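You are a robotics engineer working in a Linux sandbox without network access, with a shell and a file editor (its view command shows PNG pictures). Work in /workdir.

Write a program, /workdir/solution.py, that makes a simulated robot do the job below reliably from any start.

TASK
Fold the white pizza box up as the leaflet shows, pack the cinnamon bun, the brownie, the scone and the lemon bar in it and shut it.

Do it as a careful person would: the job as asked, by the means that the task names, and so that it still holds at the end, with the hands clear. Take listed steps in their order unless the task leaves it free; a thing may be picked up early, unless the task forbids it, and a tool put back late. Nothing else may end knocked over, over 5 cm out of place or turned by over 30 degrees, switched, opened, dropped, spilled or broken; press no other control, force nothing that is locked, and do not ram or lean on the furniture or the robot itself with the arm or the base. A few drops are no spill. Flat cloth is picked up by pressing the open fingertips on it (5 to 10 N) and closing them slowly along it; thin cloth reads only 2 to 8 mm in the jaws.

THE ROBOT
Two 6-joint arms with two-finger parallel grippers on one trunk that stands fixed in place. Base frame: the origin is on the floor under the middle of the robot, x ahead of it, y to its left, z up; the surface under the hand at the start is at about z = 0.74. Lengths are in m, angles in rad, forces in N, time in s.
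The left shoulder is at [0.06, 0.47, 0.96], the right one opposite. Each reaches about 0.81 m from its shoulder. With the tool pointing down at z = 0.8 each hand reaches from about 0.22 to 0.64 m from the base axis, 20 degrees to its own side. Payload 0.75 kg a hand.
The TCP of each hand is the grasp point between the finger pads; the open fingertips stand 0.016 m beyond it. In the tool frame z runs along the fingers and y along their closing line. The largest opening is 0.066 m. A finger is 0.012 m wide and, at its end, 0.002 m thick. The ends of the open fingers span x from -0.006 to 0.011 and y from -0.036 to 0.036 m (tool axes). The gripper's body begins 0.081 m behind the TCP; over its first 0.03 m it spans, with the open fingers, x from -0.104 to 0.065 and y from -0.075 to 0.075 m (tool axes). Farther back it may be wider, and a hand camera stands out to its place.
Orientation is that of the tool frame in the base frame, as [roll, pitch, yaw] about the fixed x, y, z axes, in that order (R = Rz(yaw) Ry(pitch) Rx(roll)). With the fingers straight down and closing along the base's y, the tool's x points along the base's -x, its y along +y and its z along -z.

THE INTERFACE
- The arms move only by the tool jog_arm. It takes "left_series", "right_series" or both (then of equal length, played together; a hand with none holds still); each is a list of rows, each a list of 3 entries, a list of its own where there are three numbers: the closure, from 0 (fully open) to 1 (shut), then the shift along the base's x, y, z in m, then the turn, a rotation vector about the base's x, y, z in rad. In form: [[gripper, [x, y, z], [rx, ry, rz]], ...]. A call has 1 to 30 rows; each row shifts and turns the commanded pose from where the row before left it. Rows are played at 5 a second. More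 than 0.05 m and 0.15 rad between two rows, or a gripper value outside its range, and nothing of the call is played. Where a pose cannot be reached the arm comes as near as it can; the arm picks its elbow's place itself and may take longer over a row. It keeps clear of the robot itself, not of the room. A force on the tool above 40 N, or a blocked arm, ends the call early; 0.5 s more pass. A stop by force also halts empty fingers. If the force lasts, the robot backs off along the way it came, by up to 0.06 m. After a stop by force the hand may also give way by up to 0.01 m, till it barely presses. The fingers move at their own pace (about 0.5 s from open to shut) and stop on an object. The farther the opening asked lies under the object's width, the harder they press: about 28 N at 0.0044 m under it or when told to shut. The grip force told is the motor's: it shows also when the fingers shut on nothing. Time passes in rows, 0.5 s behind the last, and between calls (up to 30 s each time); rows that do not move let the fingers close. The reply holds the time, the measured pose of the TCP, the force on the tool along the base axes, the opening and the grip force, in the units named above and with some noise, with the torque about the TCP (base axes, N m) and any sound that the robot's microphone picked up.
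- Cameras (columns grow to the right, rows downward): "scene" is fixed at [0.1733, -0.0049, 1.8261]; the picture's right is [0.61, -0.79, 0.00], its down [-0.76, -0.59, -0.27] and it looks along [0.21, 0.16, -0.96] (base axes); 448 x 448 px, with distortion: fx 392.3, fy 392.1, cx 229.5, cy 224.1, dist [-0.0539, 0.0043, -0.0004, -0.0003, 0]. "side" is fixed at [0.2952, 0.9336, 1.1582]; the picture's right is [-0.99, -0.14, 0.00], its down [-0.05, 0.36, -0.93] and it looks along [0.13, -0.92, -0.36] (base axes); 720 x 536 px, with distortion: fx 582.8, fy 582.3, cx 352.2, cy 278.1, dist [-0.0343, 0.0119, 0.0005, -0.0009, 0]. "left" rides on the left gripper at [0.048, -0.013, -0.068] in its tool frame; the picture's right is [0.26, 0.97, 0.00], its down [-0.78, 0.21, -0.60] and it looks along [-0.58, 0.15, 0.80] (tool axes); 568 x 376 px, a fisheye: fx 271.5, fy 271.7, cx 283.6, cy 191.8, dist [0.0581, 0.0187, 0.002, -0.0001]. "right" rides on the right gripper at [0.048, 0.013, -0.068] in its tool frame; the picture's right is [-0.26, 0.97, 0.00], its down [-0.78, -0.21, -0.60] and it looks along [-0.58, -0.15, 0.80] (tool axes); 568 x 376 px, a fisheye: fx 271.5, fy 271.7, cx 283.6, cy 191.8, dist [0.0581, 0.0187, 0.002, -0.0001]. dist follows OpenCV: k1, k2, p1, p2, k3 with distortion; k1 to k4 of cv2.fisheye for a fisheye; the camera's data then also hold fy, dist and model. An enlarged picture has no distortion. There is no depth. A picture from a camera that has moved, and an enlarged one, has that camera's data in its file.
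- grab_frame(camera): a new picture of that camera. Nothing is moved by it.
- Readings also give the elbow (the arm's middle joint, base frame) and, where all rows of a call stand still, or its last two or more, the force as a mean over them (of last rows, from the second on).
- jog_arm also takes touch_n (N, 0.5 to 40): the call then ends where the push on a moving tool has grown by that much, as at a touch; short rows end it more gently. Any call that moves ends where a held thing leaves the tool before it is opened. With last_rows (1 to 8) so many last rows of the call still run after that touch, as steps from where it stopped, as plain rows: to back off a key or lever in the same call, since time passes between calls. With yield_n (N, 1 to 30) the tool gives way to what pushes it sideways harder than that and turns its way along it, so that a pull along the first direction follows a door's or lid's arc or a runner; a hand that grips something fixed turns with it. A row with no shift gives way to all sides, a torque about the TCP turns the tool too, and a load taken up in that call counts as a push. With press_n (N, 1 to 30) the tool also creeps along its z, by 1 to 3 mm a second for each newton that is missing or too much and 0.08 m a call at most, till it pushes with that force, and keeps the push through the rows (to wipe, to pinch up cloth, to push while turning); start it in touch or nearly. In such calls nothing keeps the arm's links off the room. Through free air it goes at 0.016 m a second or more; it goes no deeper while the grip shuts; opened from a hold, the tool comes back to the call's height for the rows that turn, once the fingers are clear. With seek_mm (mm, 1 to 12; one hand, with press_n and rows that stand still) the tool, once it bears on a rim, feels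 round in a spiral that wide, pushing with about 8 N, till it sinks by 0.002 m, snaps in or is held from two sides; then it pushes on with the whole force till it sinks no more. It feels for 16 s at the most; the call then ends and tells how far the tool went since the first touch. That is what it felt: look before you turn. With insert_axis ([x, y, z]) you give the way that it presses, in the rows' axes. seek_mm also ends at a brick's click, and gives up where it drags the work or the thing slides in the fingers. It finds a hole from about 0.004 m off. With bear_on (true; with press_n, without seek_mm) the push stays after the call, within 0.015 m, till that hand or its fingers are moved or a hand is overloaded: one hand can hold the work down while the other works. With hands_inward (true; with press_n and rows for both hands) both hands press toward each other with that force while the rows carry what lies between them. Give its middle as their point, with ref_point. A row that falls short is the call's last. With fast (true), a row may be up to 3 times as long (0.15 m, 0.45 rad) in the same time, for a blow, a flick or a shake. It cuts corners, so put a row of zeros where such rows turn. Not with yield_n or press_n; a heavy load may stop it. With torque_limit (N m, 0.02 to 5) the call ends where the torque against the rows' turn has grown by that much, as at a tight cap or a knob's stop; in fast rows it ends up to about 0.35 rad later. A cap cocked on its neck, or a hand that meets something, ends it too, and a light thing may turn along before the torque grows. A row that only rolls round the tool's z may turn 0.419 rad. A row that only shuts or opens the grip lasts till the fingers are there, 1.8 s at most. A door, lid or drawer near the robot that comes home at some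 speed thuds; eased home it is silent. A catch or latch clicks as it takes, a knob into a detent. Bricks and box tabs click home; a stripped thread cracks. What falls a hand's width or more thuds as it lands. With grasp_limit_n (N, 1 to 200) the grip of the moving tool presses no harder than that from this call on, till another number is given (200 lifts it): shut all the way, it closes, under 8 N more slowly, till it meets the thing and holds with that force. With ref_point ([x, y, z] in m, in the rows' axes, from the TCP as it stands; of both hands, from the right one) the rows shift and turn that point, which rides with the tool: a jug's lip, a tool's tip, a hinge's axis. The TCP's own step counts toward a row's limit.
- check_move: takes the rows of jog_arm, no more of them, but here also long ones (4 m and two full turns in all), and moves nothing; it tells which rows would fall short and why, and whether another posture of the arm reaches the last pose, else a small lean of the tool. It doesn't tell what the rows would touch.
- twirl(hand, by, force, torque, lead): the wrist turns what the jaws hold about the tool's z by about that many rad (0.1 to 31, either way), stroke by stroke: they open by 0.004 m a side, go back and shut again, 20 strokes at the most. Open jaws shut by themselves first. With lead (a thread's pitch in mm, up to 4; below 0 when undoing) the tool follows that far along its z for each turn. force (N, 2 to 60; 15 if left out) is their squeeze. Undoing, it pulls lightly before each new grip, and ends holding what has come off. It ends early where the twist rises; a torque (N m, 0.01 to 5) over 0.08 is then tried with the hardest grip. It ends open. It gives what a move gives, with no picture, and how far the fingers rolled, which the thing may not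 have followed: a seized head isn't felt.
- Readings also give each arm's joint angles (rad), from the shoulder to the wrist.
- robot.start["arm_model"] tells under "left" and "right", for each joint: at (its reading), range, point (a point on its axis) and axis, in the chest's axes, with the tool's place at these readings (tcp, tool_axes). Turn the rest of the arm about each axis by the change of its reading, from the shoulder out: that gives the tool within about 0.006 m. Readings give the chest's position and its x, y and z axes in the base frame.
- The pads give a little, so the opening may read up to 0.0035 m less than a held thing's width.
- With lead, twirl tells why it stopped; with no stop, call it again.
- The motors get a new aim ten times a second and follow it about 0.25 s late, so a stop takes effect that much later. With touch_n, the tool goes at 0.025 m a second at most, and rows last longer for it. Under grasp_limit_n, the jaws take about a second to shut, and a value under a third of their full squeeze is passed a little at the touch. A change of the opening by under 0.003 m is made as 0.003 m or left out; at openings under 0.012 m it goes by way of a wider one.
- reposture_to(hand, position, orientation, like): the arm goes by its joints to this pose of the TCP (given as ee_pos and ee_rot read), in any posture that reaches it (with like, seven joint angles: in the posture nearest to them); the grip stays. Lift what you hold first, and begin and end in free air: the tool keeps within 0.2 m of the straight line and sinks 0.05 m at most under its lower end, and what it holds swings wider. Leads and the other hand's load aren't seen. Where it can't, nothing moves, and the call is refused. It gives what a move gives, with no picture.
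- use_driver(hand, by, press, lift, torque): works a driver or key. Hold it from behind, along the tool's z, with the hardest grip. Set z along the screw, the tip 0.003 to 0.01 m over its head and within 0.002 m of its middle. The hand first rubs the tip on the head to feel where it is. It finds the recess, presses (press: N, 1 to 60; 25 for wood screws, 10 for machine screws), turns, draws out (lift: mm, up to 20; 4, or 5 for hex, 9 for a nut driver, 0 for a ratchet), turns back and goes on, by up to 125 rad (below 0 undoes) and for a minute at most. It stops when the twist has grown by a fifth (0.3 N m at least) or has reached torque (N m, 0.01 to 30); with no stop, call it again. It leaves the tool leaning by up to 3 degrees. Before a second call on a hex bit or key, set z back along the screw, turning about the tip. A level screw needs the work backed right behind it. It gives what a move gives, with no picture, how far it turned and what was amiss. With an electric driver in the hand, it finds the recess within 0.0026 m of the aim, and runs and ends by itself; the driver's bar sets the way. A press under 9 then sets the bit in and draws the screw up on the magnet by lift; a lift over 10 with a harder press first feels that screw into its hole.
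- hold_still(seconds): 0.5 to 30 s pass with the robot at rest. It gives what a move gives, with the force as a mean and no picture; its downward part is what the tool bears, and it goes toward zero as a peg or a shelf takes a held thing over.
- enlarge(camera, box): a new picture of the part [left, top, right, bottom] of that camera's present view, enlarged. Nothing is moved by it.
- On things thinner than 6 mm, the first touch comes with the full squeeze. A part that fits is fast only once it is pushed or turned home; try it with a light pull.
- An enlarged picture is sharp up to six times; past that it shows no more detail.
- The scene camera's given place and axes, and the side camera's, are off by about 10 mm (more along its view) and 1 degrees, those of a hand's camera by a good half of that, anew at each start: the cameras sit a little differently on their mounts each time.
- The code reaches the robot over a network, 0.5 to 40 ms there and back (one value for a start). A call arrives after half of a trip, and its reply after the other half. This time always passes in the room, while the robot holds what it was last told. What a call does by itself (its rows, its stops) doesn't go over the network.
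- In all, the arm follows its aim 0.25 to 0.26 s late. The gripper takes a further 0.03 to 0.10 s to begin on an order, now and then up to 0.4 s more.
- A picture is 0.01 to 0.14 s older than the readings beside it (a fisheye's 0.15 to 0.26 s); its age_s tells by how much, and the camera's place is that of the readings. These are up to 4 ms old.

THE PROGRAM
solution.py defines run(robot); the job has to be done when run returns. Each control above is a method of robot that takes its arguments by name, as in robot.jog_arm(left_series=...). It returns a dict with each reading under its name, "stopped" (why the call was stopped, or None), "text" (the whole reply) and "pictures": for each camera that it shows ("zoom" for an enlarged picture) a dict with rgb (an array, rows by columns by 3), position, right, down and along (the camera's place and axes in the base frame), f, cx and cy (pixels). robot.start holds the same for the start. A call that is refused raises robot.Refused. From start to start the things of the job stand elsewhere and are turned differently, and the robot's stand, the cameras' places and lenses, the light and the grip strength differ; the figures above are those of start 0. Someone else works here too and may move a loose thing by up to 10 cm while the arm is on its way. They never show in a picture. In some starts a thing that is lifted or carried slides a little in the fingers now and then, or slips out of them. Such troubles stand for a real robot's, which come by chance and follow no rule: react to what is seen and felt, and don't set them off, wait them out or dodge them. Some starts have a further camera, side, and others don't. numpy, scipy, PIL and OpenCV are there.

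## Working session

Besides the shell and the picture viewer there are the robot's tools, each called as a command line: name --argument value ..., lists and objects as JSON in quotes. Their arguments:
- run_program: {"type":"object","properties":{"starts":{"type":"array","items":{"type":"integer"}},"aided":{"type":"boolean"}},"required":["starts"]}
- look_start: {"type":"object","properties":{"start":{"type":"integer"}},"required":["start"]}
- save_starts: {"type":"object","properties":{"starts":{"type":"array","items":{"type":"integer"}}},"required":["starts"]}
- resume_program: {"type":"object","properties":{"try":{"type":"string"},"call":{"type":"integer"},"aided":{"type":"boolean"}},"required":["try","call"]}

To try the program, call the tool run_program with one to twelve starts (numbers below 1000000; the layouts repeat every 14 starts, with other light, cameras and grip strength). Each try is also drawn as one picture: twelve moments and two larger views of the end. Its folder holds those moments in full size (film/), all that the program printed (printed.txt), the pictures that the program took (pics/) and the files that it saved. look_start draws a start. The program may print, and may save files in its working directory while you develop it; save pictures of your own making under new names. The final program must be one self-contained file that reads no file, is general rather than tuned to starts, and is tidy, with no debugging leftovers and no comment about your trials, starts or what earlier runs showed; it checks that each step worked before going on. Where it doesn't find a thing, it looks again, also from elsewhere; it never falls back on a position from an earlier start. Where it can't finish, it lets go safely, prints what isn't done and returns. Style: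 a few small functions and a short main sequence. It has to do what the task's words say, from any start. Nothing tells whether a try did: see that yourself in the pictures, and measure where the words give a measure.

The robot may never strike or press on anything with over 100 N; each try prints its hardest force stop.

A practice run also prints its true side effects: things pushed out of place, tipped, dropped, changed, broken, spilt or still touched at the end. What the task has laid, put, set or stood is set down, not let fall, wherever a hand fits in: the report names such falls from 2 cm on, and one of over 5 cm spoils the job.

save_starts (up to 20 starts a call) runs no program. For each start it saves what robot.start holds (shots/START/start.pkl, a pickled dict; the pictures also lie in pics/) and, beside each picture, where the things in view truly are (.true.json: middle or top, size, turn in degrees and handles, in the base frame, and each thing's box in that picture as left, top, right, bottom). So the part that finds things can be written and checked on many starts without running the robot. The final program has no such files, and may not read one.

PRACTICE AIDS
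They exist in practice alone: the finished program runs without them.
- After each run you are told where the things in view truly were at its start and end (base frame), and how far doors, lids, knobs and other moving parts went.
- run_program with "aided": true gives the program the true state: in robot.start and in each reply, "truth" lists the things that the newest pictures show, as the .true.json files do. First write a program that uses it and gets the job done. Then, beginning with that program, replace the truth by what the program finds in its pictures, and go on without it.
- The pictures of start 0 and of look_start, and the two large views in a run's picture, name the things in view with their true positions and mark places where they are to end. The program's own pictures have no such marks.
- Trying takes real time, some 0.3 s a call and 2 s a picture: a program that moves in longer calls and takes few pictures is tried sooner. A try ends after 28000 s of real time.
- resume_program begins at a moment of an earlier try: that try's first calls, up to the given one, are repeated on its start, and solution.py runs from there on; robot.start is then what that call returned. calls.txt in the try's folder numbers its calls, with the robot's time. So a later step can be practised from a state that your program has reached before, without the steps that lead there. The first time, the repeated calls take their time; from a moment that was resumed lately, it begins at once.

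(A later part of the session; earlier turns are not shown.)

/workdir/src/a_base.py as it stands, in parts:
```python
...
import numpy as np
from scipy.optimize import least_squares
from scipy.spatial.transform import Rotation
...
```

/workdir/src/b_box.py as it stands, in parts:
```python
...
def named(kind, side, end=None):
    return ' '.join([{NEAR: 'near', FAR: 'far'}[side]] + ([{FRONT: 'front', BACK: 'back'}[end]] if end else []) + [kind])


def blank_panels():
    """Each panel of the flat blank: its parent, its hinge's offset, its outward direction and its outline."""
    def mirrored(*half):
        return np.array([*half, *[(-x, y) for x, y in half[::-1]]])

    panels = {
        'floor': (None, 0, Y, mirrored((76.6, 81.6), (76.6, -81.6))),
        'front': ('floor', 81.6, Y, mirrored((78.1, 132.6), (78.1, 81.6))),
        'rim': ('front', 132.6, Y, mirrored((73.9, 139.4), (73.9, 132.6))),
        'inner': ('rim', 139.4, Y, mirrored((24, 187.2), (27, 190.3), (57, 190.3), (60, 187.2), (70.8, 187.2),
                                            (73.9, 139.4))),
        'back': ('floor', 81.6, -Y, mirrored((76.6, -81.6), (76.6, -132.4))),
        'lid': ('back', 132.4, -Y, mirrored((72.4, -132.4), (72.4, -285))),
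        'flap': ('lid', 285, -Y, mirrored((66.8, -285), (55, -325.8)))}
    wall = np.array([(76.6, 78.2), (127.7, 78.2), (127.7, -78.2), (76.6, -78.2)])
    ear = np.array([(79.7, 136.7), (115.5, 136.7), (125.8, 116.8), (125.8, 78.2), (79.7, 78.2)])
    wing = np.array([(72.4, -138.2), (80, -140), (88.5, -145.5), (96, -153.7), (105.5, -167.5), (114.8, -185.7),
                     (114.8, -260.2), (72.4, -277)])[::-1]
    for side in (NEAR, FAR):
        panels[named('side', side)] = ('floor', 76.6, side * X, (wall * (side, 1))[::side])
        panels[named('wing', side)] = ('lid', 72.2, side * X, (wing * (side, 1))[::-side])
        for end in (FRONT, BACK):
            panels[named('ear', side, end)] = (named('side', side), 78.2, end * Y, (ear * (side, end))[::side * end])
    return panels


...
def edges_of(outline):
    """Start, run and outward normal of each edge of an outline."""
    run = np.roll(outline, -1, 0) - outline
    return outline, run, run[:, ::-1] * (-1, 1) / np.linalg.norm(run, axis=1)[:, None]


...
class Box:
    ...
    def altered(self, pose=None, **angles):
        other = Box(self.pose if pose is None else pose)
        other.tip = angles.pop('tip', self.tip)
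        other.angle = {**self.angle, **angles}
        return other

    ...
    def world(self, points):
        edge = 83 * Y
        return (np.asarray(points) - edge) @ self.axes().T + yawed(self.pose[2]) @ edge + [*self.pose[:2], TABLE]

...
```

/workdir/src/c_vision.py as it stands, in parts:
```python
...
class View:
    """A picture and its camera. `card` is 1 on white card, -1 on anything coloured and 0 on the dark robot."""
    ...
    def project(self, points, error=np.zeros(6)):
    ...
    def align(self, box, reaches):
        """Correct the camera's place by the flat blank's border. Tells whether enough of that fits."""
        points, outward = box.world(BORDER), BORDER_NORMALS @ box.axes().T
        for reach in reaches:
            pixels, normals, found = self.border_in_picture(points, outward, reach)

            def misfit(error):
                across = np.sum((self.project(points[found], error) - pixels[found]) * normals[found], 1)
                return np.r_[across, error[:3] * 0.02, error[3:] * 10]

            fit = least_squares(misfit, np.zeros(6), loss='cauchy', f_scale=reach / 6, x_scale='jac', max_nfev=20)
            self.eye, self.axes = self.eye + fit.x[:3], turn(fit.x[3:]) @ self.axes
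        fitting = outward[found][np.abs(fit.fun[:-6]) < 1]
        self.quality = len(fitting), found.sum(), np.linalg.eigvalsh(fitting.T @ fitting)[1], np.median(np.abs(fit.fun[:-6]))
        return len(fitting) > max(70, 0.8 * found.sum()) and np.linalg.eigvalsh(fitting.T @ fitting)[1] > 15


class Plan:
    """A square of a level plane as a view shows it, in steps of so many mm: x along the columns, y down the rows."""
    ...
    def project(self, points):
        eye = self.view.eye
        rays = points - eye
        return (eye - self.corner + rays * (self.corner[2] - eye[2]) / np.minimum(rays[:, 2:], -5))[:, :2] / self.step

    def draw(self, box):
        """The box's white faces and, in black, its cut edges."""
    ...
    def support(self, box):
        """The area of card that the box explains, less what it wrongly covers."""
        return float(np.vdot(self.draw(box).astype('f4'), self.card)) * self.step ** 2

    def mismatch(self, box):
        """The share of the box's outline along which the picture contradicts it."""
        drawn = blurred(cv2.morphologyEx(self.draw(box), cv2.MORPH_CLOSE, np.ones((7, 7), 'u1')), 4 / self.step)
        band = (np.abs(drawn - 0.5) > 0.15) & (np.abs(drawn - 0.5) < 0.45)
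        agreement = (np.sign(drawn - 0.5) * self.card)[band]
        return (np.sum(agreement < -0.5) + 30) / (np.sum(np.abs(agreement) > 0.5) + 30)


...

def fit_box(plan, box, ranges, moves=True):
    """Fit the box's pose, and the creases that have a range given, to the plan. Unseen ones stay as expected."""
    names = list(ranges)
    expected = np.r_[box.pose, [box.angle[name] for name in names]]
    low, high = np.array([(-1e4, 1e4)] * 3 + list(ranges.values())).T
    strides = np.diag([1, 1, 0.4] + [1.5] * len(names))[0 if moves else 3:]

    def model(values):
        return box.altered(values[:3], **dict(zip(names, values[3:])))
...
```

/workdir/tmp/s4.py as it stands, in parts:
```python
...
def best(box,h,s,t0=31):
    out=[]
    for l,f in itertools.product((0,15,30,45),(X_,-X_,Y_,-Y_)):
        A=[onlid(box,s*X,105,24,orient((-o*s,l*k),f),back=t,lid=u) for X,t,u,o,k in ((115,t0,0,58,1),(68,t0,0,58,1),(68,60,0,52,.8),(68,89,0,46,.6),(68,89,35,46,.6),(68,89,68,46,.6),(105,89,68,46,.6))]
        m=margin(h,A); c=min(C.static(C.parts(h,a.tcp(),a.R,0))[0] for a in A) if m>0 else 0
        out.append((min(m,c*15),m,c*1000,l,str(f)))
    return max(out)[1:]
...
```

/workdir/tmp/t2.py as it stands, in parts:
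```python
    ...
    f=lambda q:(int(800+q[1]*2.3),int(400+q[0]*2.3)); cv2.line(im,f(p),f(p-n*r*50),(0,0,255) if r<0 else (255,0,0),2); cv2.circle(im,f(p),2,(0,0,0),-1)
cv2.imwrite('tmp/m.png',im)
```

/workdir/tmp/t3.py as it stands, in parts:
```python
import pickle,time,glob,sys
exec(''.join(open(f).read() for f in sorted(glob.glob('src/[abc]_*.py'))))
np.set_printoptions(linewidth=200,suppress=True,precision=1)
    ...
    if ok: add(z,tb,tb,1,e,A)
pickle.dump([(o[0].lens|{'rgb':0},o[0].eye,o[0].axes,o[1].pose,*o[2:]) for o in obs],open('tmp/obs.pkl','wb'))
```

```bash
cd /workdir; cat > tmp/t4.py <<'E'
import pickle,time,glob,sys
exec(''.join(open(f).read() for f in sorted(glob.glob('src/[abc]_*.py'))))
np.set_printoptions(linewidth=200,suppress=True,precision=1)
O=pickle.load(open('tmp/obs.pkl','rb'))
# edge id per border point
keys=[];U=[]
for p,n in zip(BORDER,BORDER_NORMALS):
    q=np.array([abs(p[0]),p[1]]); best=None
    for name,(*_,o) in PANELS.items():
        for a,r,nn in zip(*edges_of(o)):
            u=np.clip((q-a)@r/(r@r),0,1); d=np.linalg.norm(a+u*r-q)
            if best is None or d<best[0]-1e-6: best=(d,(name,tuple(a.round(1).tolist()),tuple((a+r).round(1).tolist())),u)
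    keys.append(best[1]); U.append(best[2])
K=sorted(set(keys)); B=np.zeros((len(BORDER),2*len(K)))
for i,(k,u) in enumerate(zip(keys,U)): j=K.index(k); B[i,2*j]=1-u; B[i,2*j+1]=u
rows=[];rhs=[];nb=B.shape[1]; N=nb+7*len(O)+2; pri=[];prhs=[]; X0=[]
for m,(lens,eye,axes,pose,px,n,ok,kind,x0) in enumerate(O):
    z=View.__new__(View); z.lens,z.eye,z.axes=lens,eye,axes; b=Box(pose); pts,out=b.world(BORDER),BORDER_NORMALS@b.axes().T
    f=lambda x,P=pts:np.sum((z.project(P,x)-px)*n,1)
    x0=least_squares(lambda x:f(x)[ok],x0,loss='cauchy',f_scale=0.5,x_scale='jac').x; r=f(x0); X0.append(x0)
    J=np.array([(f(x0+d)-r)/d.sum() for d in np.diag([.1]*3+[1e-4]*3)]).T; s=f(x0,pts+out*0.1)*10-r*10
    ray=eye+x0[:3]-pts; facing=np.maximum(0,np.sum(out*ray,1)/ray[:,2])
    A=np.zeros((len(r),N)); A[:,:nb]=B*s[:,None]; A[:,nb+7*m:nb+7*m+6]=J; A[:,nb+7*m+6]=1; A[:,N-2+kind]=facing*s
    rows.append(A[ok]); rhs.append(-r[ok])
    for k in range(6):
        w=(1.0/[10,10,15,.0175,.0175,.0175][k]) if kind==0 else 1e-4
        e=np.zeros(N); e[nb+7*m+k]=w; pri.append(e); prhs.append(-w*x0[k])
for j,k in enumerate(K):
    for t in (0,1): e=np.zeros(N); e[2*j+t]=0.5; pri.append(e); prhs.append(0)
    if k[1][0]==k[2][0] or k[1][1]==k[2][1]: e=np.zeros(N); e[2*j]=100; e[2*j+1]=-100; pri.append(e); prhs.append(0)
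    if k[0] in('far side','flap','inner') and (k[1][0]==k[2][0]==127.7 or k[1][1]==k[2][1] in (-325.8,187.2)): e=np.zeros(N); e[2*j]=20; pri.append(e); prhs.append(0)
A=np.vstack(rows); y=np.concatenate(rhs); w=np.ones(len(y))
for it in range(5):
    x=np.linalg.lstsq(np.vstack([A*w[:,None],pri]),np.r_[y*w,prhs],rcond=None)[0]; r=A@x-y; w=1/np.sqrt(1+(r/0.3)**2)
print('median',np.median(abs(r)),np.median(abs(y)),'facing',x[-2:].round(2).tolist())
for j,k in enumerate(K): print(k,keys.count(k),x[2*j:2*j+2].round(2).tolist())
for m,o in enumerate(O):
    v=X0[m]+x[nb+7*m:nb+7*m+6]
    if o[7]==0: print(v[:3],np.degrees(v[3:]),x[nb+7*m+6].round(2))
print([x[nb+7*m+6].round(2).item() for m in range(12,len(O))])
E
python3 tmp/t4.py
```

```text
median 0.09468857224743313 0.1298564415110458 facing [0.55, 1.12]
('far back ear', (115.5, -136.7), (79.7, -136.7)) 13 [0.0, 0.0]
('far back ear', (125.8, -116.8), (115.5, -136.7)) 10 [-0.56, -0.19]
('far back ear', (125.8, -78.2), (125.8, -116.8)) 18 [-0.2, -0.2]
('far front ear', (79.7, 136.7), (115.5, 136.7)) 16 [0.88, 0.88]
('far front ear', (115.5, 136.7), (125.8, 116.8)) 10 [0.22, -0.04]
('far front ear', (125.8, 116.8), (125.8, 78.2)) 18 [-0.05, -0.05]
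('far side', (76.6, 78.2), (127.7, 78.2)) 1 [-0.0, -0.0]
('far side', (127.7, -78.2), (76.6, -78.2)) 1 [0.07, 0.07]
('far side', (127.7, 78.2), (127.7, -78.2)) 76 [-0.09, -0.09]
('far wing', (72.4, -138.2), (80.0, -140.0)) 2 [1.92, 1.88]
('far wing', (80.0, -140.0), (88.5, -145.5)) 2 [0.88, 2.0]
('far wing', (88.5, -145.5), (96.0, -153.7)) 4 [1.4, 1.5]
('far wing', (96.0, -153.7), (105.5, -167.5)) 6 [1.64, 1.25]
('far wing', (105.5, -167.5), (114.8, -185.7)) 8 [1.16, 1.12]
('far wing', (114.8, -260.2), (72.4, -277.0)) 22 [0.22, 0.05]
('far wing', (114.8, -185.7), (114.8, -260.2)) 36 [0.33, 0.33]
('flap', (55.0, -325.8), (-55.0, -325.8)) 27 [0.03, 0.03]
('flap', (66.8, -285.0), (55.0, -325.8)) 20 [0.51, 0.96]
('front', (-78.1, 132.6), (78.1, 132.6)) 1 [0.13, 0.13]
('inner', (-24.0, 187.2), (24.0, 187.2)) 11 [0.02, 0.02]
('inner', (27.0, 190.3), (57.0, 190.3)) 14 [-0.03, -0.03]
('inner', (60.0, 187.2), (70.8, 187.2)) 4 [0.01, 0.01]
('inner', (70.8, 187.2), (73.9, 139.4)) 22 [0.78, 0.42]
('lid', (72.4, -285.0), (-72.4, -285.0)) 2 [-0.71, -0.71]
('lid', (72.4, -132.4), (72.4, -285.0)) 4 [0.95, 0.95]
[ -3.2  -9.9 -14.2] [-0.1  0.4 -0.2] -1.01
[ -0.5   6.1 -31.4] [0.9 0.3 0.6] -1.21
[ -0.7   1.5 -26.2] [ 1. -1. -0.] -1.25
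[-0.2 -6.7 -2. ] [0.7 0.7 0.3] -1.13
[-5.1 -3.   1.6] [ 1.1  0.5 -0.2] -1.15
[  4.4 -13.4 -14.1] [ 0.3 -0.4  0.6] -1.01
[-7.2 -3.5 -6.3] [ 0.1 -0.9 -0.3] -1.12
[ -8.1   8.  -11.1] [0.7 0.4 0. ] -1.23
[ -8.   -4.6 -18.3] [-0.   0.5  0.9] -1.09
[ 0.1 -4.6 -3.8] [ 1.  -0.4 -0.7] -1.12
[ -5.6  -9.9 -13. ] [-0.6  0.3  0.3] -1.09
[  0.2  12.  -40.6] [0.1 0.4 0.7] -1.18
[-1.0, -1.95, -1.98, -0.97, -1.71, -1.0, -1.84, -2.06, -2.52, -1.71, -1.47, -2.94, -1.99, -1.34, -1.51, -0.27, -1.59, -0.79, -1.93, -1.93, -1.24, -0.87, -1.17, -1.68, -1.9, -1.83, -1.57, -1.71]
```

```bash
cd /workdir; cat > tmp/t5.py <<'E'
import pickle,numpy as np
np.set_printoptions(linewidth=200,suppress=True,precision=2)
TP=np.load('dev/trueposes.npy'); D={}
for s in range(14,26):
    d=pickle.load(open(f'runs/056_start{s}/parked.pkl','rb')); x,y,a=TP[s%14]
    for t in d['truth']:
        if s==15 and 'lid flap' in t['name']: print(t)
        if t['name'].startswith('white') and 'centre' in t:
            p=np.array(t['centre'][:2])-[x,y]; D.setdefault(t['name'],[]).append([1000*(p[0]*np.cos(a)+p[1]*np.sin(a)),1000*(-p[0]*np.sin(a)+p[1]*np.cos(a)),*(1000*np.array(t.get('size',[0,0]))[:2])])
for k,v in D.items(): print(k,np.mean(v,0),np.std(v,0)[:2])
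E
python3 tmp/t5.py
sed -i 's/^    if k\[0\] in(.*$/    pass/; s/^A=np.vstack(rows)/for m in range(len(O)): e=np.zeros(N); e[nb+7*m+6]=10; pri.append(e); prhs.append(0)\nA=np.vstack(rows)/; s/e\[2\*j+t\]=0.5/e[2*j+t]=0.2/' tmp/t4.py; python3 tmp/t4.py
```

```text
{'name': 'white pizza box lid flap', 'centre': [0.389, -0.3, 0.741], 'handles': [[0.389, -0.314, 0.741]], 'moves': 'turns', 'axis': [-1.0, 0.0, 0.0], 'pivot': [0.389, -0.279, 0.741], 'now': 0.0, 'shut_open': [90.0, 0.0]}
white pizza box [ -0.03   0.   153.   163.  ] [0.33 0.26]
white pizza box lid flap [   0.12 -306.53    0.      0.  ] [0.2  0.32]
white pizza box right lid wing [ -91.49 -212.49    0.      0.  ] [0.29 0.33]
white pizza box lid [   0.15 -209.1     0.      0.  ] [0.24 0.28]
white pizza box left lid wing [  91.87 -212.51    0.      0.  ] [0.41 0.2 ]
white pizza box right back ear [-101.89 -106.84    0.      0.  ] [0.19 0.22]
white pizza box left back ear [ 101.72 -106.86    0.      0.  ] [0.24 0.22]
white pizza box back wall [   0.13 -107.43    0.      0.  ] [0.16 0.41]
white pizza box right side [-102.1    -0.07    0.      0.  ] [0. 0.]
white pizza box left side [102.04   0.22   0.     0.  ] [0. 0.]
median 0.08538970154795024 0.1298564415110458 facing [-0.37, 0.15]
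('far back ear', (115.5, -136.7), (79.7, -136.7)) 13 [0.01, 0.01]
('far back ear', (125.8, -116.8), (115.5, -136.7)) 10 [-0.37, 0.0]
('far back ear', (125.8, -78.2), (125.8, -116.8)) 18 [-0.36, -0.36]
('far front ear', (79.7, 136.7), (115.5, 136.7)) 16 [1.15, 1.15]
('far front ear', (115.5, 136.7), (125.8, 116.8)) 10 [0.44, 0.2]
('far front ear', (125.8, 116.8), (125.8, 78.2)) 18 [-0.32, -0.32]
('far side', (76.6, 78.2), (127.7, 78.2)) 1 [0.0, 0.0]
('far side', (127.7, -78.2), (76.6, -78.2)) 1 [-0.14, -0.14]
('far side', (127.7, 78.2), (127.7, -78.2)) 76 [-0.34, -0.34]
('far wing', (72.4, -138.2), (80.0, -140.0)) 2 [-0.49, -0.66]
('far wing', (80.0, -140.0), (88.5, -145.5)) 2 [-0.14, -0.51]
('far wing', (88.5, -145.5), (96.0, -153.7)) 4 [-0.25, -0.19]
('far wing', (96.0, -153.7), (105.5, -167.5)) 6 [0.2, -0.21]
('far wing', (105.5, -167.5), (114.8, -185.7)) 8 [-0.05, -0.12]
('far wing', (114.8, -260.2), (72.4, -277.0)) 22 [1.97, 1.86]
('far wing', (114.8, -185.7), (114.8, -260.2)) 36 [0.11, 0.11]
('flap', (55.0, -325.8), (-55.0, -325.8)) 27 [2.54, 2.54]
('flap', (66.8, -285.0), (55.0, -325.8)) 20 [0.69, 1.17]
('front', (-78.1, 132.6), (78.1, 132.6)) 1 [0.61, 0.61]
('inner', (-24.0, 187.2), (24.0, 187.2)) 11 [0.88, 0.88]
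('inner', (27.0, 190.3), (57.0, 190.3)) 14 [0.77, 0.77]
('inner', (60.0, 187.2), (70.8, 187.2)) 4 [0.84, 0.84]
('inner', (70.8, 187.2), (73.9, 139.4)) 22 [0.07, -0.19]
('lid', (72.4, -285.0), (-72.4, -285.0)) 2 [0.97, 0.97]
('lid', (72.4, -132.4), (72.4, -285.0)) 4 [0.25, 0.25]
[ 2.4 -4.4 -2.2] [-0.2  0.7 -0.3] 0.02
[  1.   8. -18.] [0.8 0.5 0.6] -0.0
[  0.3   0.6 -11.8] [ 1.  -0.8 -0. ] -0.01
[-3.8 -0.3  9. ] [0.4 0.6 0.3] 0.0
[-6.4  0.7 14.1] [ 1.   0.3 -0.1] -0.0
[ 1.9 -5.1 -6.2] [-0.  -0.4  0.5] 0.0
[-4.2  3.9  5.1] [-0.2 -0.8 -0.3] 0.01
[-9.1  4.4  2. ] [0.8 0.6 0. ] -0.0
[-2.6  2.  -6.5] [-0.2  0.7  0.9] -0.0
[1.7 3.1 6.7] [ 0.7 -0.4 -0.7] -0.01
[ 0.6 -6.5 -0.9] [-0.7  0.4  0.3] -0.01
[  1.2   8.4 -27.1] [0.1 0.6 0.7] 0.01
[0.0, -0.01, -0.0, -0.0, -0.0, -0.0, -0.0, -0.0, -0.0, -0.0, -0.01, -0.0, -0.0, 0.0, -0.0, 0.0, 0.01, 0.0, 0.0, -0.0, 0.01, 0.0, 0.0, 0.0, 0.0, 0.01, 0.0, 0.01]
```

```bash
cd /workdir; python3 - <<'E'
s=open('src/b_box.py').read()
s=s.replace("""mirrored((24, 187.2), (27, 190.3), (57, 190.3), (60, 187.2), (70.8, 187.2),
                                            (73.9, 139.4))""","""mirrored((24, 187.5), (27, 190.5), (57, 190.5), (60, 187.5), (70.9, 187.5),
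                                            (73.7, 139.4))""")
s=s.replace("(73.9, 139.4), (73.9, 132.6)","(73.7, 139.4), (73.7, 132.6)").replace("(66.8, -285), (55, -325.8)","(67.7, -285), (55.5, -328.9)")
s=s.replace("(127.7, 78.2), (127.7, -78.2)","(127.4, 78.2), (127.4, -78.2)")
s=s.replace("(79.7, 136.7), (115.5, 136.7), (125.8, 116.8), (125.8, 78.2)","(79.7, 137.3), (115.4, 137.3), (125.5, 117.3), (125.5, 78.2)")
s=s.replace("""(72.4, -138.2), (80, -140), (88.5, -145.5), (96, -153.7), (105.5, -167.5), (114.8, -185.7),
                     (114.8, -260.2), (72.4, -277)""","""(72.4, -139.3), (80, -141.1), (88.5, -146.4), (96, -154.5), (105.5, -168.3), (114.9, -186.6),
                     (114.9, -262.8), (72.4, -279.6)""")
open('src/b_box.py','w').write(s)
E
python3 tmp/t2.py 2>&1 | grep -v Warn | cut -c1-110; python3 tmp/t3.py >/dev/null; python3 tmp/t4.py | head -26 | awk '{print $0}' | cut -c1-90
```

```text
  m=np.nanmedian(R,0); im=np.full((800,1300,3),255,'u1')
14  | [ 0.7 -5.8  3.1] [-0.2  0.7 -0.3] [0.0, 0.0] 0.06 | [ 0.6 -5.9  3.2] [-0.2  0.7 -0.3] [-0.01, 0.0] 0.06 
15  | [-4.7 -2.  19.8] [0.8 0.5 0.6] [0.0, 0.0] 0.06 | [-3.9 -3.  20.2] [0.8 0.6 0.6] [-0.05, 0.0] 0.06 | [-3.
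16  | [ 0.6  3.9 12.5] [ 1.1 -0.8 -0. ] [0.0, 0.0] 0.07 | [ 2.5  3.8 12.5] [ 1.2 -0.7 -0. ] [-0.06, 0.0] 0.07 
17  | [ 5.6  1.6 -9.3] [0.6 0.5 0.3] [0.0, 0.0] 0.05 | [ 5.3  1.8 -9. ] [0.6 0.5 0.3] [-0.02, 0.0] 0.05 | [ 5.
18  | [ -3.1  -8.2 -13.1] [ 1.1  0.3 -0.2] [0.0, 0.0] 0.08 | [ -3.2  -9.6 -12.6] [ 1.1  0.2 -0.2] [-0.06, 0.0]
19  | [ 3.8 -4.2  7.2] [ 0.  -0.4  0.6] [0.0, 0.0] 0.06 | [ 3.5 -4.   7.7] [ 0.  -0.4  0.6] [-0.04, 0.0] 0.06 
20  | [  3.5 -12.2  -3. ] [-0.2 -1.2 -0.3] [0.0, 0.0] 0.07 | [  4.7 -12.   -1.9] [-0.3 -1.2 -0.3] [-0.09, 0.0]
21  | [-23.6  -1.8   1.1] [331734.1 -21856.8 160940. ] [0.0, 0.0] 0.19 | [-26.3  -5.5  -3.5] [331735.4 -21840.
22  | [5.7 5.1 6.1] [-0.2  0.6  0.9] [0.0, 0.0] 0.05 | [4.  5.6 7.6] [-0.3  0.7  0.9] [-0.11, 0.0] 0.06 | [5. 
23  | [-0.9  0.3 -7.4] [ 0.8 -0.4 -0.7] [0.0, 0.0] 0.06 | [-0.2  0.8 -6.6] [ 0.7 -0.4 -0.7] [-0.06, 0.0] 0.06 
24  | [-10.5   3.9   0.3] [-0.5  0.5  0.3] [0.0, 0.0] 0.06 | [-8.7  5.6  2.1] [-0.6  0.6  0.3] [-0.12, 0.0] 0.
25  | [-2.   1.7 28.6] [0.1 0.6 0.7] [0.0, 0.0] 0.06 | [-2.2  1.7 28.6] [0.1 0.6 0.7] [0.01, 0.0] 0.06 | [-2.2
median 0.07147043751427382 0.07145950806042776 facing [-0.33, 0.15]
('far back ear', (115.4, -137.3), (79.7, -137.3)) 13 [0.16, 0.16]
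('far back ear', (125.5, -117.3), (115.4, -137.3)) 10 [0.2, 0.35]
('far back ear', (125.5, -78.2), (125.5, -117.3)) 18 [0.17, 0.17]
('far front ear', (79.7, 137.3), (115.4, 137.3)) 16 [0.31, 0.31]
('far front ear', (115.4, 137.3), (125.5, 117.3)) 10 [0.35, 0.31]
('far front ear', (125.5, 117.3), (125.5, 78.2)) 18 [0.21, 0.21]
('far side', (76.6, 78.2), (127.4, 78.2)) 1 [0.0, 0.0]
('far side', (127.4, -78.2), (76.6, -78.2)) 1 [-0.0, -0.0]
('far side', (127.4, 78.2), (127.4, -78.2)) 76 [0.2, 0.2]
('far wing', (72.4, -139.3), (80.0, -141.1)) 2 [-0.21, -0.27]
('far wing', (80.0, -141.1), (88.5, -146.4)) 2 [-0.07, -0.21]
('far wing', (88.5, -146.4), (96.0, -154.5)) 4 [0.02, -0.11]
('far wing', (96.0, -154.5), (105.5, -168.3)) 6 [0.37, -0.07]
('far wing', (105.5, -168.3), (114.9, -186.6)) 8 [0.12, -0.01]
('far wing', (114.9, -262.8), (72.4, -279.6)) 22 [0.53, 0.48]
('far wing', (114.9, -186.6), (114.9, -262.8)) 36 [0.23, 0.23]
('flap', (55.5, -328.9), (-55.5, -328.9)) 27 [0.56, 0.56]
('flap', (67.7, -285.0), (55.5, -328.9)) 22 [0.21, 0.24]
('front', (-78.1, 132.6), (78.1, 132.6)) 1 [0.33, 0.33]
('inner', (-24.0, 187.5), (24.0, 187.5)) 11 [0.43, 0.43]
('inner', (27.0, 190.5), (57.0, 190.5)) 14 [0.43, 0.43]
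('inner', (60.0, 187.5), (70.9, 187.5)) 4 [0.41, 0.41]
('inner', (70.9, 187.5), (73.7, 139.4)) 22 [0.07, 0.12]
('lid', (72.4, -285.0), (-72.4, -285.0)) 1 [1.69, 1.69]
('lid', (72.4, -132.4), (72.4, -285.0)) 4 [0.47, 0.47]
```

```bash
cd /workdir; sed -i "s/x_scale='jac', max_nfev=20/x_scale=[200] * 3 + [1] * 3, max_nfev=20/" src/c_vision.py; for r in 038 041 043 052 053 055; do echo $r $(ls runs/${r}_start1/*sc.pkl | xargs -n1 basename | sed 's/sc.pkl//'); done
```

```text
038 001_slid 002_upsideN 003_restsideN 004_oversideN 005_donesideN 006_upsideF 007_restsideF 008_oversideF 009_donesideF 010_AearFb 011_BearFb 012_pinearFb 013_doneearFb 014_AearNb 015_BearNb 016_pinearNb 017_doneearNb 018_shift 019_AearFf 020_BearFf 021_pinearFf 022_doneearFf 023_AearNf 024_BearNf 025_pinearNf 026_doneearNf 027_tiltfront 028_restfront 029_90front 030_51front 031_horiz 032_down 033_down 034_down 035_pinch 036_light 037_dn 038_rolled 039_under 040_lidup 041_lidrest 042_atwingF 043_twwingF 044_donewingF
041 001_upsideN 002_restsideN 003_oversideN 004_donesideN 005_upsideF 006_restsideF 007_oversideF 008_donesideF 009_AearFb 010_BearFb 011_pinearFb 012_doneearFb 013_AearNb 014_BearNb 015_pinearNb 016_doneearNb 017_shift 018_AearFf 019_BearFf 020_pinearFf 021_doneearFf 022_AearNf 023_BearNf 024_pinearNf 025_doneearNf 026_tiltfront 027_restfront 028_90front 029_51front 030_horiz 031_down 032_down 033_down 034_pinch 035_light 036_dn 037_rolled 038_under 039_lidup 040_lidrest 041_atwingF 042_twwingF 043_donewingF 044_atwingN 045_twwingN 046_donewingN 047_atflap 048_flap 049_flaprest
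043 001_under 002_lidup 003_lidrest 004_tipped 005_atwingF 006_twwingF 007_donewingF 008_atwingN 009_twwingN 010_donewingN 011_atflap 012_flap 013_flaprest
052 001_atflap 002_flap 003_flaprest 004_dragged 005_bywingF 006_heldwingF 007_twwingF 008_opwingF 009_crimpwingF 010_squarewingF 011_bywingN 012_heldwingN 013_twwingN 014_opwingN 015_crimpwingN 016_squarewingN
053 001_bywingF 002_twwingF 003_opwingF 004_crimpwingF 005_squarewingF 006_bywingN 007_twwingN 008_opwingN 009_crimpwingN 010_squarewingN 011_behind 012_dragged 013_stands 014_food 015_put 016_packed 017_food 018_put 019_packed 020_food 021_put 022_packed 023_food 024_put 025_packed 026_rim 027_l30 028_l56 030_l68 032_in 034_l82 036_out 037_home 038_one 039_shut 040_shut
055 001_food 002_put 003_packed 004_food 005_put 006_packed 007_food 008_put 009_packed 010_food 011_put 012_packed 013_rim 014_l56 015_l64 017_in 019_l69 020_l81 022_off 023_home 024_one 025_shut 026_shut
```

```bash
cd /workdir; cat > tmp/t6.py <<'E'
import pickle,time,glob,sys,re
exec(''.join(open(f).read() for f in sorted(glob.glob('src/[abc]_*.py'))))
np.set_printoptions(linewidth=200,suppress=True,precision=1)
def nn(n):
    m=re.match(r'(side|wing|ear)([NF])([fb]?)',n)
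    return named(m[1],{'N':-1,'F':1}[m[2]],{'f':1,'b':-1,'':None}[m[3]]) if m else n
def load(f):
    d=pickle.load(open(f,'rb')); b=Box(d['pose']*[1000,1000,180/np.pi]); b.angle.update({nn(k):v for k,v in d['ang'].items()})
    T=[t for t in d['truth'] if t['name']=='white pizza box']
    if T and b.angle['inner']>85: b.tip=T[0]['tilt']
    return View(d['p']),b
v,b=load('runs/038_start1/001_slidsc.pkl'); print(v.align(b,(25,12,6,3,2)),v.quality); eye,axes=v.eye,v.axes
rng=np.random.default_rng(0); ims=[]
NS,FS='near side','far side'
R={'sideN':{NS:(0,125)},'sideF':{FS:(0,125)},'earFb':{'far back ear':(0,130),FS:(65,110)},'earNb':{'near back ear':(0,130),NS:(65,110)},'earFf':{'far front ear':(0,130),FS:(65,110)},'earNf':{'near front ear':(0,130),NS:(65,110)},
 'front':{'front':(0,95)},'rolled':{'front':(60,100)},'lidrest':{'back':(10,70),'lid':(-10,20)},'wingF':{'far wing':(0,125),'back':(0,60)},'wingN':{'near wing':(0,125),'back':(0,60)},'flaprest':{'flap':(0,110),'back':(0,60)},'stands':{'back':(10,70),'lid':(-10,30),'flap':(30,90)},'l56':{'lid':(30,95)},'l64':{'lid':(30,95)},'shut':{'lid':(30,97)},'tipped':{'back':(10,70)}}
for r,pat in (('041','rest|done|shift|51|rolled'),('043','lidrest|tipped|at|done'),('052','flaprest|dragged'),('053','by|square|stands|packed'),('055','rim|l56|l64|shut')):
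  for f in sorted(glob.glob(f'runs/{r}_start1/*sc.pkl')):
    name=f.split('/')[-1][4:-6]
    if not re.search(pat,name) or (r=='041' and int(f.split('/')[-1][:3])>37): continue
    v,tb=load(f); v.eye,v.axes=eye,axes; rg=next((x for k,x in R.items() if name.endswith(k)),{})
    b=tb.altered(tb.pose+rng.normal(size=3)*[5,5,2],**{k:np.clip(tb.angle[k]+rng.normal()*10,*rg[k]) for k in rg})
    t=time.time(); P=Plan(v,tb.world([0,-70,3]),280,1.0); o=fit_box(P,b,rg); t=time.time()-t
    print('%-12s'%name,o.pose-tb.pose,' '.join('%s %d/%d'%(k,o.angle[k],tb.angle[k]) for k in rg),'mm %.2f %.1fs'%(P.mismatch(o),t))
    im=np.dstack([(P.card*100+120).astype('u1')]*3); im[cv2.Canny(P.draw(o)*255,50,100)>0]=(0,0,255); cv2.putText(im,name,(5,20),0,0.7,(0,255,255),2); ims.append(im[:,80:-80])
ims=[ims[i] for i in eval(sys.argv[1])]
cv2.imwrite('tmp/m.png',np.vstack([np.hstack(ims[i:i+4]) for i in range(0,len(ims),4)]))
E
python3 tmp/t6.py "[1,3,5,8,11,12,15,20,24,27,33,34]"
```

```text
True (138, np.int64(139), np.float64(24.60095929412499), np.float64(0.05602715210994878))
restsideN    [ 0.6 -0.2  0.1] near side 12/12 mm 0.02 0.2s
donesideN    [-0.2 -0.2  0. ] near side 85/86 mm 0.03 0.2s
restsideF    [1.  0.2 0.4] far side 7/6 mm 0.07 0.2s
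donesideF    [ 0.4 -0.6  0.1] far side 85/84 mm 0.07 0.1s
doneearFb    [ 0.3 -0.6  0. ] far back ear 88/88 far side 83/83 mm 0.07 0.2s
doneearNb    [ 0.8 -0.8  0.3] near back ear 89/87 near side 83/83 mm 0.02 0.2s
shift        [ 0.3 -0.6  0.3]  mm 0.02 0.1s
doneearFf    [ 0.6 -1.   0.2] far front ear 88/87 far side 84/84 mm 0.02 0.2s
doneearNf    [ 0.1 -0.7 -0.1] near front ear 78/88 near side 85/83 mm 0.02 0.2s
restfront    [ 0.5 -0.8  0. ] front 13/13 mm 0.02 0.2s
51front      [1.9 8.3 0.2] front 54/48 mm 0.08 0.1s
rolled       [-0.2 -0.5  0.2] front 92/89 mm 0.06 0.1s
lidrest      [-0.5 -0.5  0.5] back 31/37 lid 5/0 mm 0.03 0.2s
tipped       [ 0.1 -0.5 -0.2] back 36/36 mm 0.06 0.2s
atwingF      [ 0.3 -0.3 -0.1] far wing 1/0 back 36/35 mm 0.03 0.2s
donewingF    [ 0.7 -0.6  0.2] far wing 60/59 back 38/37 mm 0.06 0.2s
atwingN      [-0.2 -0.1  0.2] near wing 6/0 back 38/38 mm 0.03 0.2s
donewingN    [ 0.4 -0.3 -0.1] near wing 60/59 back 37/36 mm 0.07 0.2s
atflap       [-0.1 -0.2  0.2]  mm 0.03 0.1s
flaprest     [-1.   0.1  0.5] flap 56/54 back 2/1 mm 0.02 0.2s
dragged      [-0.3 -0.1  0.2]  mm 0.05 0.1s
bywingF      [ 6.4  0.8 -1.5] far wing 64/59 back 3/2 mm 0.04 0.2s
squarewingF  [ 0.8 -0.4 -0.1] far wing 93/92 back 0/0 mm 0.04 0.2s
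bywingN      [ 0.9  0.2 -0.3] near wing 64/59 back 0/0 mm 0.05 0.2s
squarewingN  [ 3.4  1.1 -1.7] near wing 89/85 back 6/2 mm 0.15 0.2s
stands       [ 0.5 -0.9  0.4] back 38/38 lid -2/5 flap 68/54 mm 0.05 0.2s
packed       [-0.4 -2.8  0.3]  mm 0.01 0.1s
packed       [-0.6 -1.8  0.4]  mm 0.12 0.1s
packed       [-1.1 -1.2  0.5]  mm 0.04 0.1s
packed       [ 0.4 -1.2 -0.1]  mm 0.09 0.1s
rim          [-1.1  0.3  0.5]  mm 0.08 0.1s
l56          [ 1.3 -3.4  1.6] lid 59/55 mm 0.10 0.1s
l64          [ 1.  -3.2 -0.7] lid 66/63 mm 0.06 0.1s
shut         [ 1.7 -2.9  0.7] lid 97/94 mm 0.09 0.1s
shut         [ 0.6 -2.8 -0. ] lid 93/94 mm 0.10 0.2s
```

View /workdir/tmp/m.png

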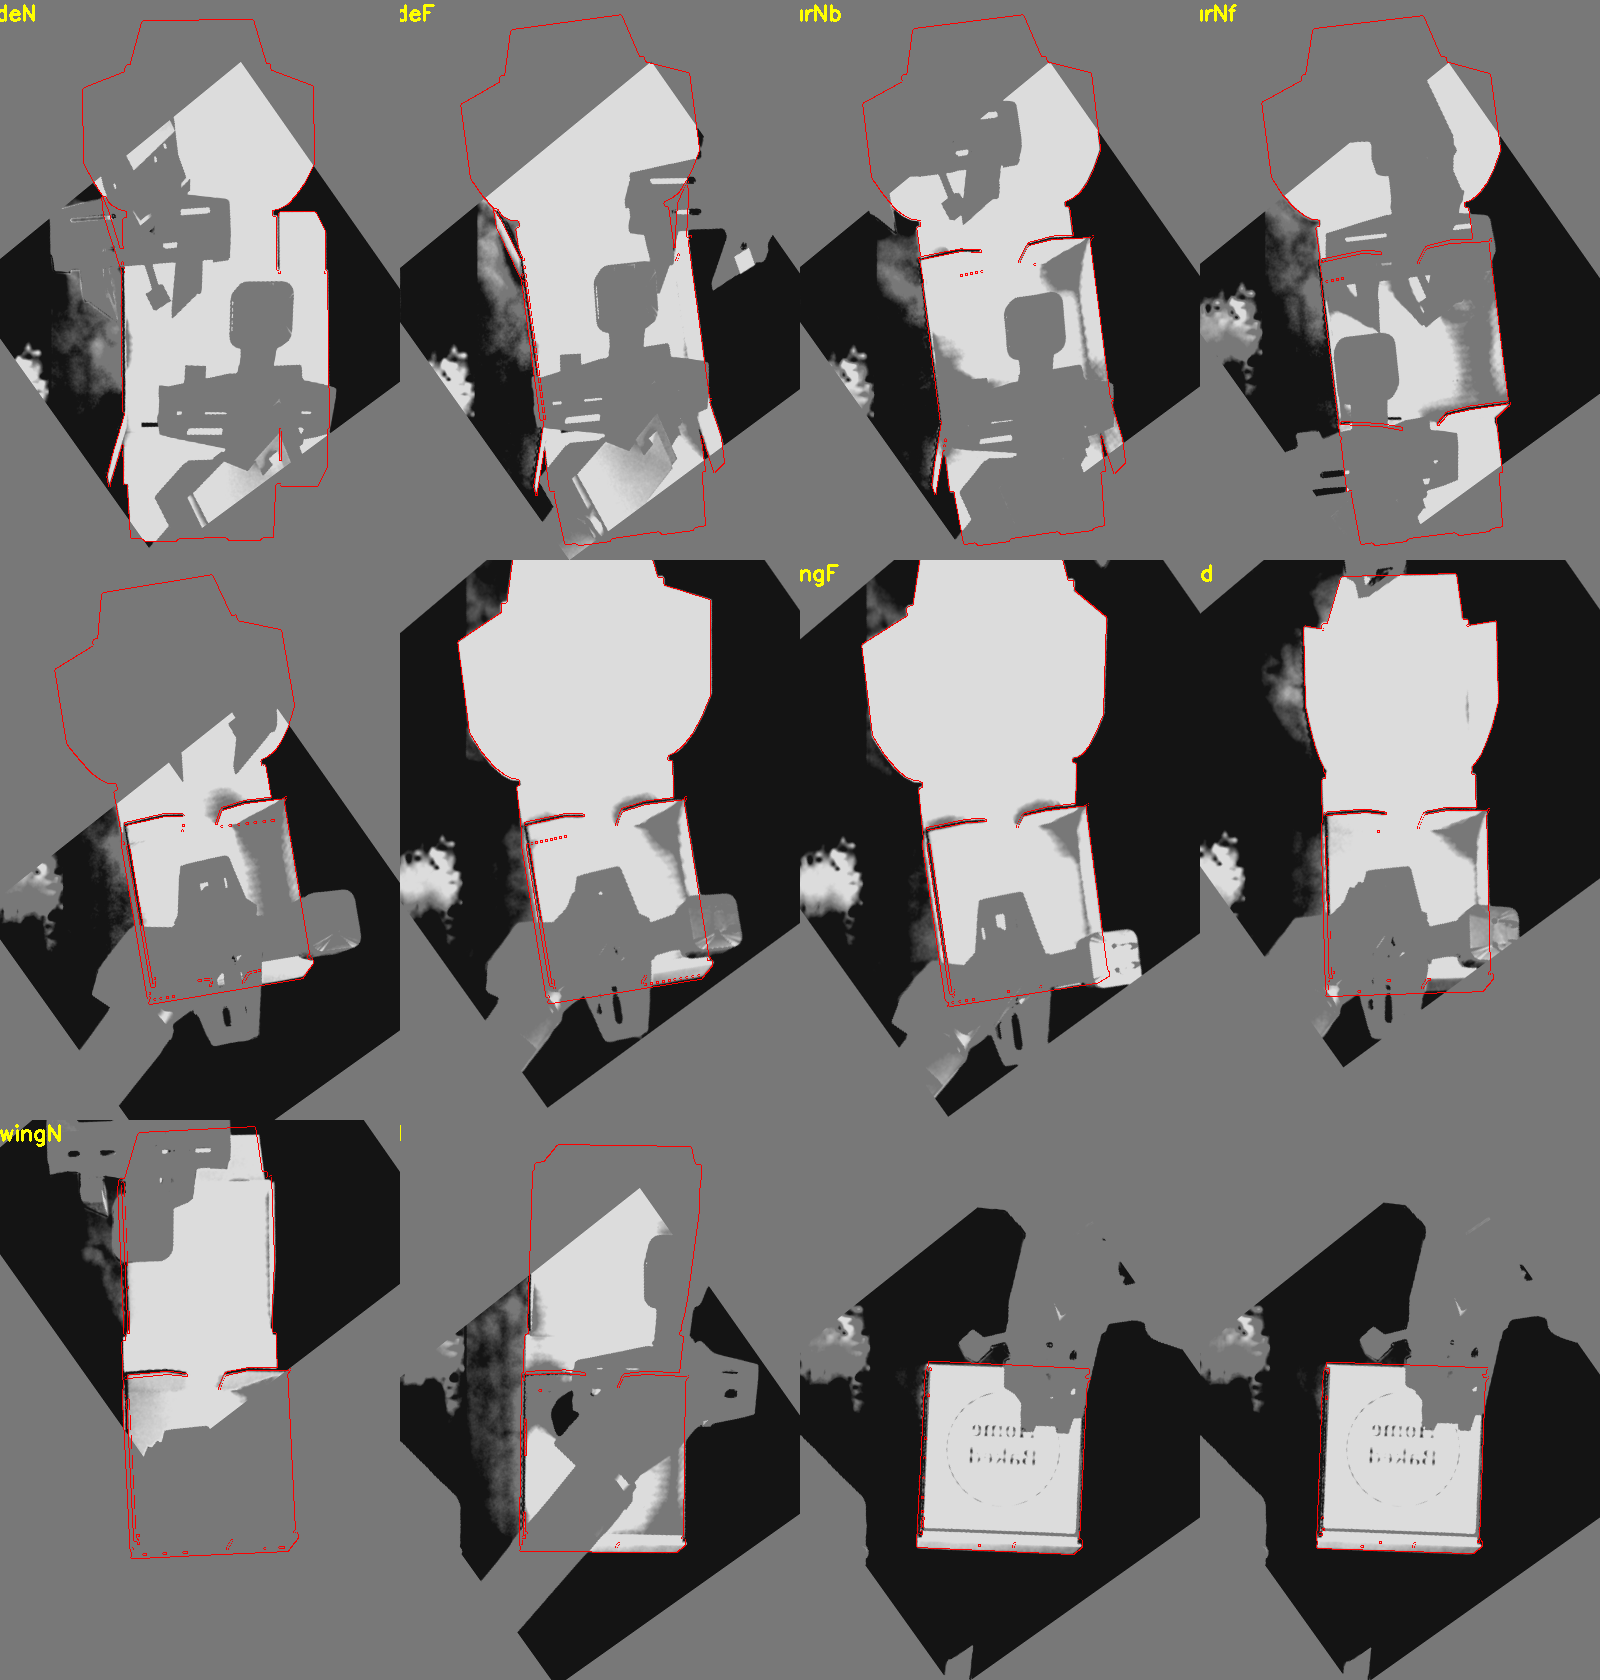

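```bash
cd /workdir; python3 - <<'E'
s=open('src/c_vision.py').read()
i=s.index('def fit_box'); 
s=s[:i]+'''def fit_box(plan, box, ranges, slack=20):
    """Fit the box's pose, and the creases that have a range given, to the plan. What is hidden stays as expected."""
    expected = np.r_[box.pose, [np.clip(box.angle[name], low + 1, high - 1) for name, (low, high) in ranges.items()]]
    bounds = [(value - room, value + room) for value, room in zip(box.pose, (slack, slack, slack / 2))]

    def model(values):
        return box.altered(values[:3], **dict(zip(ranges, values[3:])))

    def cost(values):
        return np.abs(values - expected).sum() - plan.support(model(values))

    return model(differential_evolution(cost, bounds + list(ranges.values()), x0=expected, popsize=7, maxiter=45,
                                        mutation=(0.4, 0.9), tol=0, atol=4, seed=0, polish=False).x)


'''
open('src/c_vision.py','w').write(s)
s=open('src/a_base.py').read().replace('import least_squares','import differential_evolution, least_squares'); open('src/a_base.py','w').write(s)
E
python3 tmp/t6.py "[10,22,24,25]"; python3 -c "import scipy; print(scipy.__version__)"
```

```text
True (138, np.int64(139), np.float64(24.60095929412499), np.float64(0.05602715210994878))
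restsideN    [ 0.2 -0.2  0.3] near side 16/12 mm 0.02 0.7s
donesideN    [ 0.1 -0.5 -0. ] near side 86/86 mm 0.03 1.0s
restsideF    [1.1 0.1 0.3] far side 24/6 mm 0.08 0.9s
donesideF    [-0.1 -0.2  0.2] far side 84/84 mm 0.08 1.2s
doneearFb    [-0.  -0.6  0. ] far back ear 88/88 far side 83/83 mm 0.07 1.6s
doneearNb    [ 0.5 -0.4  0.1] near back ear 88/87 near side 83/83 mm 0.02 1.7s
shift        [ 0.3 -0.9  0.2]  mm 0.02 0.7s
doneearFf    [ 0.6 -1.1  0.2] far front ear 51/87 far side 85/84 mm 0.02 1.3s
doneearNf    [ 0.3 -0.9  0. ] near front ear 88/88 near side 84/83 mm 0.02 1.5s
restfront    [ 0.6 -0.7  0.2] front 13/13 mm 0.02 1.1s
51front      [ 0.7 -0.5  0. ] front 48/48 mm 0.02 1.4s
rolled       [-0.3 -0.6  0.1] front 91/89 mm 0.04 0.7s
lidrest      [-0.2 -1.3  0.1] back 38/37 lid 0/0 mm 0.02 1.8s
tipped       [ 0.  -0.6 -0.2] back 36/36 mm 0.06 1.1s
atwingF      [-0.  -0.2  0.2] far wing 0/0 back 36/35 mm 0.03 1.9s
donewingF    [ 0.5 -0.1  0.1] far wing 58/59 back 38/37 mm 0.06 1.9s
atwingN      [-0.1 -0.2  0. ] near wing 2/0 back 38/38 mm 0.03 1.9s
donewingN    [ 0.2 -0.2 -0. ] near wing 60/59 back 36/36 mm 0.07 1.8s
atflap       [ 0.1 -0.1  0.2]  mm 0.03 0.8s
flaprest     [-0.3 -0.1  0.3] flap 56/54 back 1/1 mm 0.02 1.7s
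dragged      [-0.3 -0.1  0.2]  mm 0.05 0.8s
bywingF      [-0.1 -0.3  0.3] far wing 61/59 back 1/2 mm 0.04 1.9s
squarewingF  [-0.3 -0.1  0.3] far wing 93/92 back 0/0 mm 0.04 1.9s
bywingN      [ 0.1 -0.1 -0. ] near wing 63/59 back 0/0 mm 0.05 1.3s
squarewingN  [ 0.8 -0.3  0.1] near wing 86/85 back 1/2 mm 0.07 1.3s
stands       [-0.3 -0.8  0.5] back 31/38 lid 10/5 flap 57/54 mm 0.05 2.2s
packed       [-0.2 -2.7  0.3]  mm 0.01 0.6s
packed       [-0.2 -3.   0.9]  mm 0.10 0.4s
packed       [-0.8 -2.2  0.3]  mm 0.04 0.5s
packed       [ 3.1 -1.8 -1. ]  mm 0.08 1.1s
rim          [ 0.9 -0.1 -0. ]  mm 0.04 0.9s
l56          [ 1.1 -3.4  1.4] lid 57/55 mm 0.09 1.5s
l64          [ 0.6 -2.8  0.3] lid 66/63 mm 0.05 1.1s
shut         [ 0.4 -2.5  0.4] lid 96/94 mm 0.10 1.2s
shut         [ 0.4 -2.4  0.4] lid 93/94 mm 0.10 1.1s
1.16.1
```

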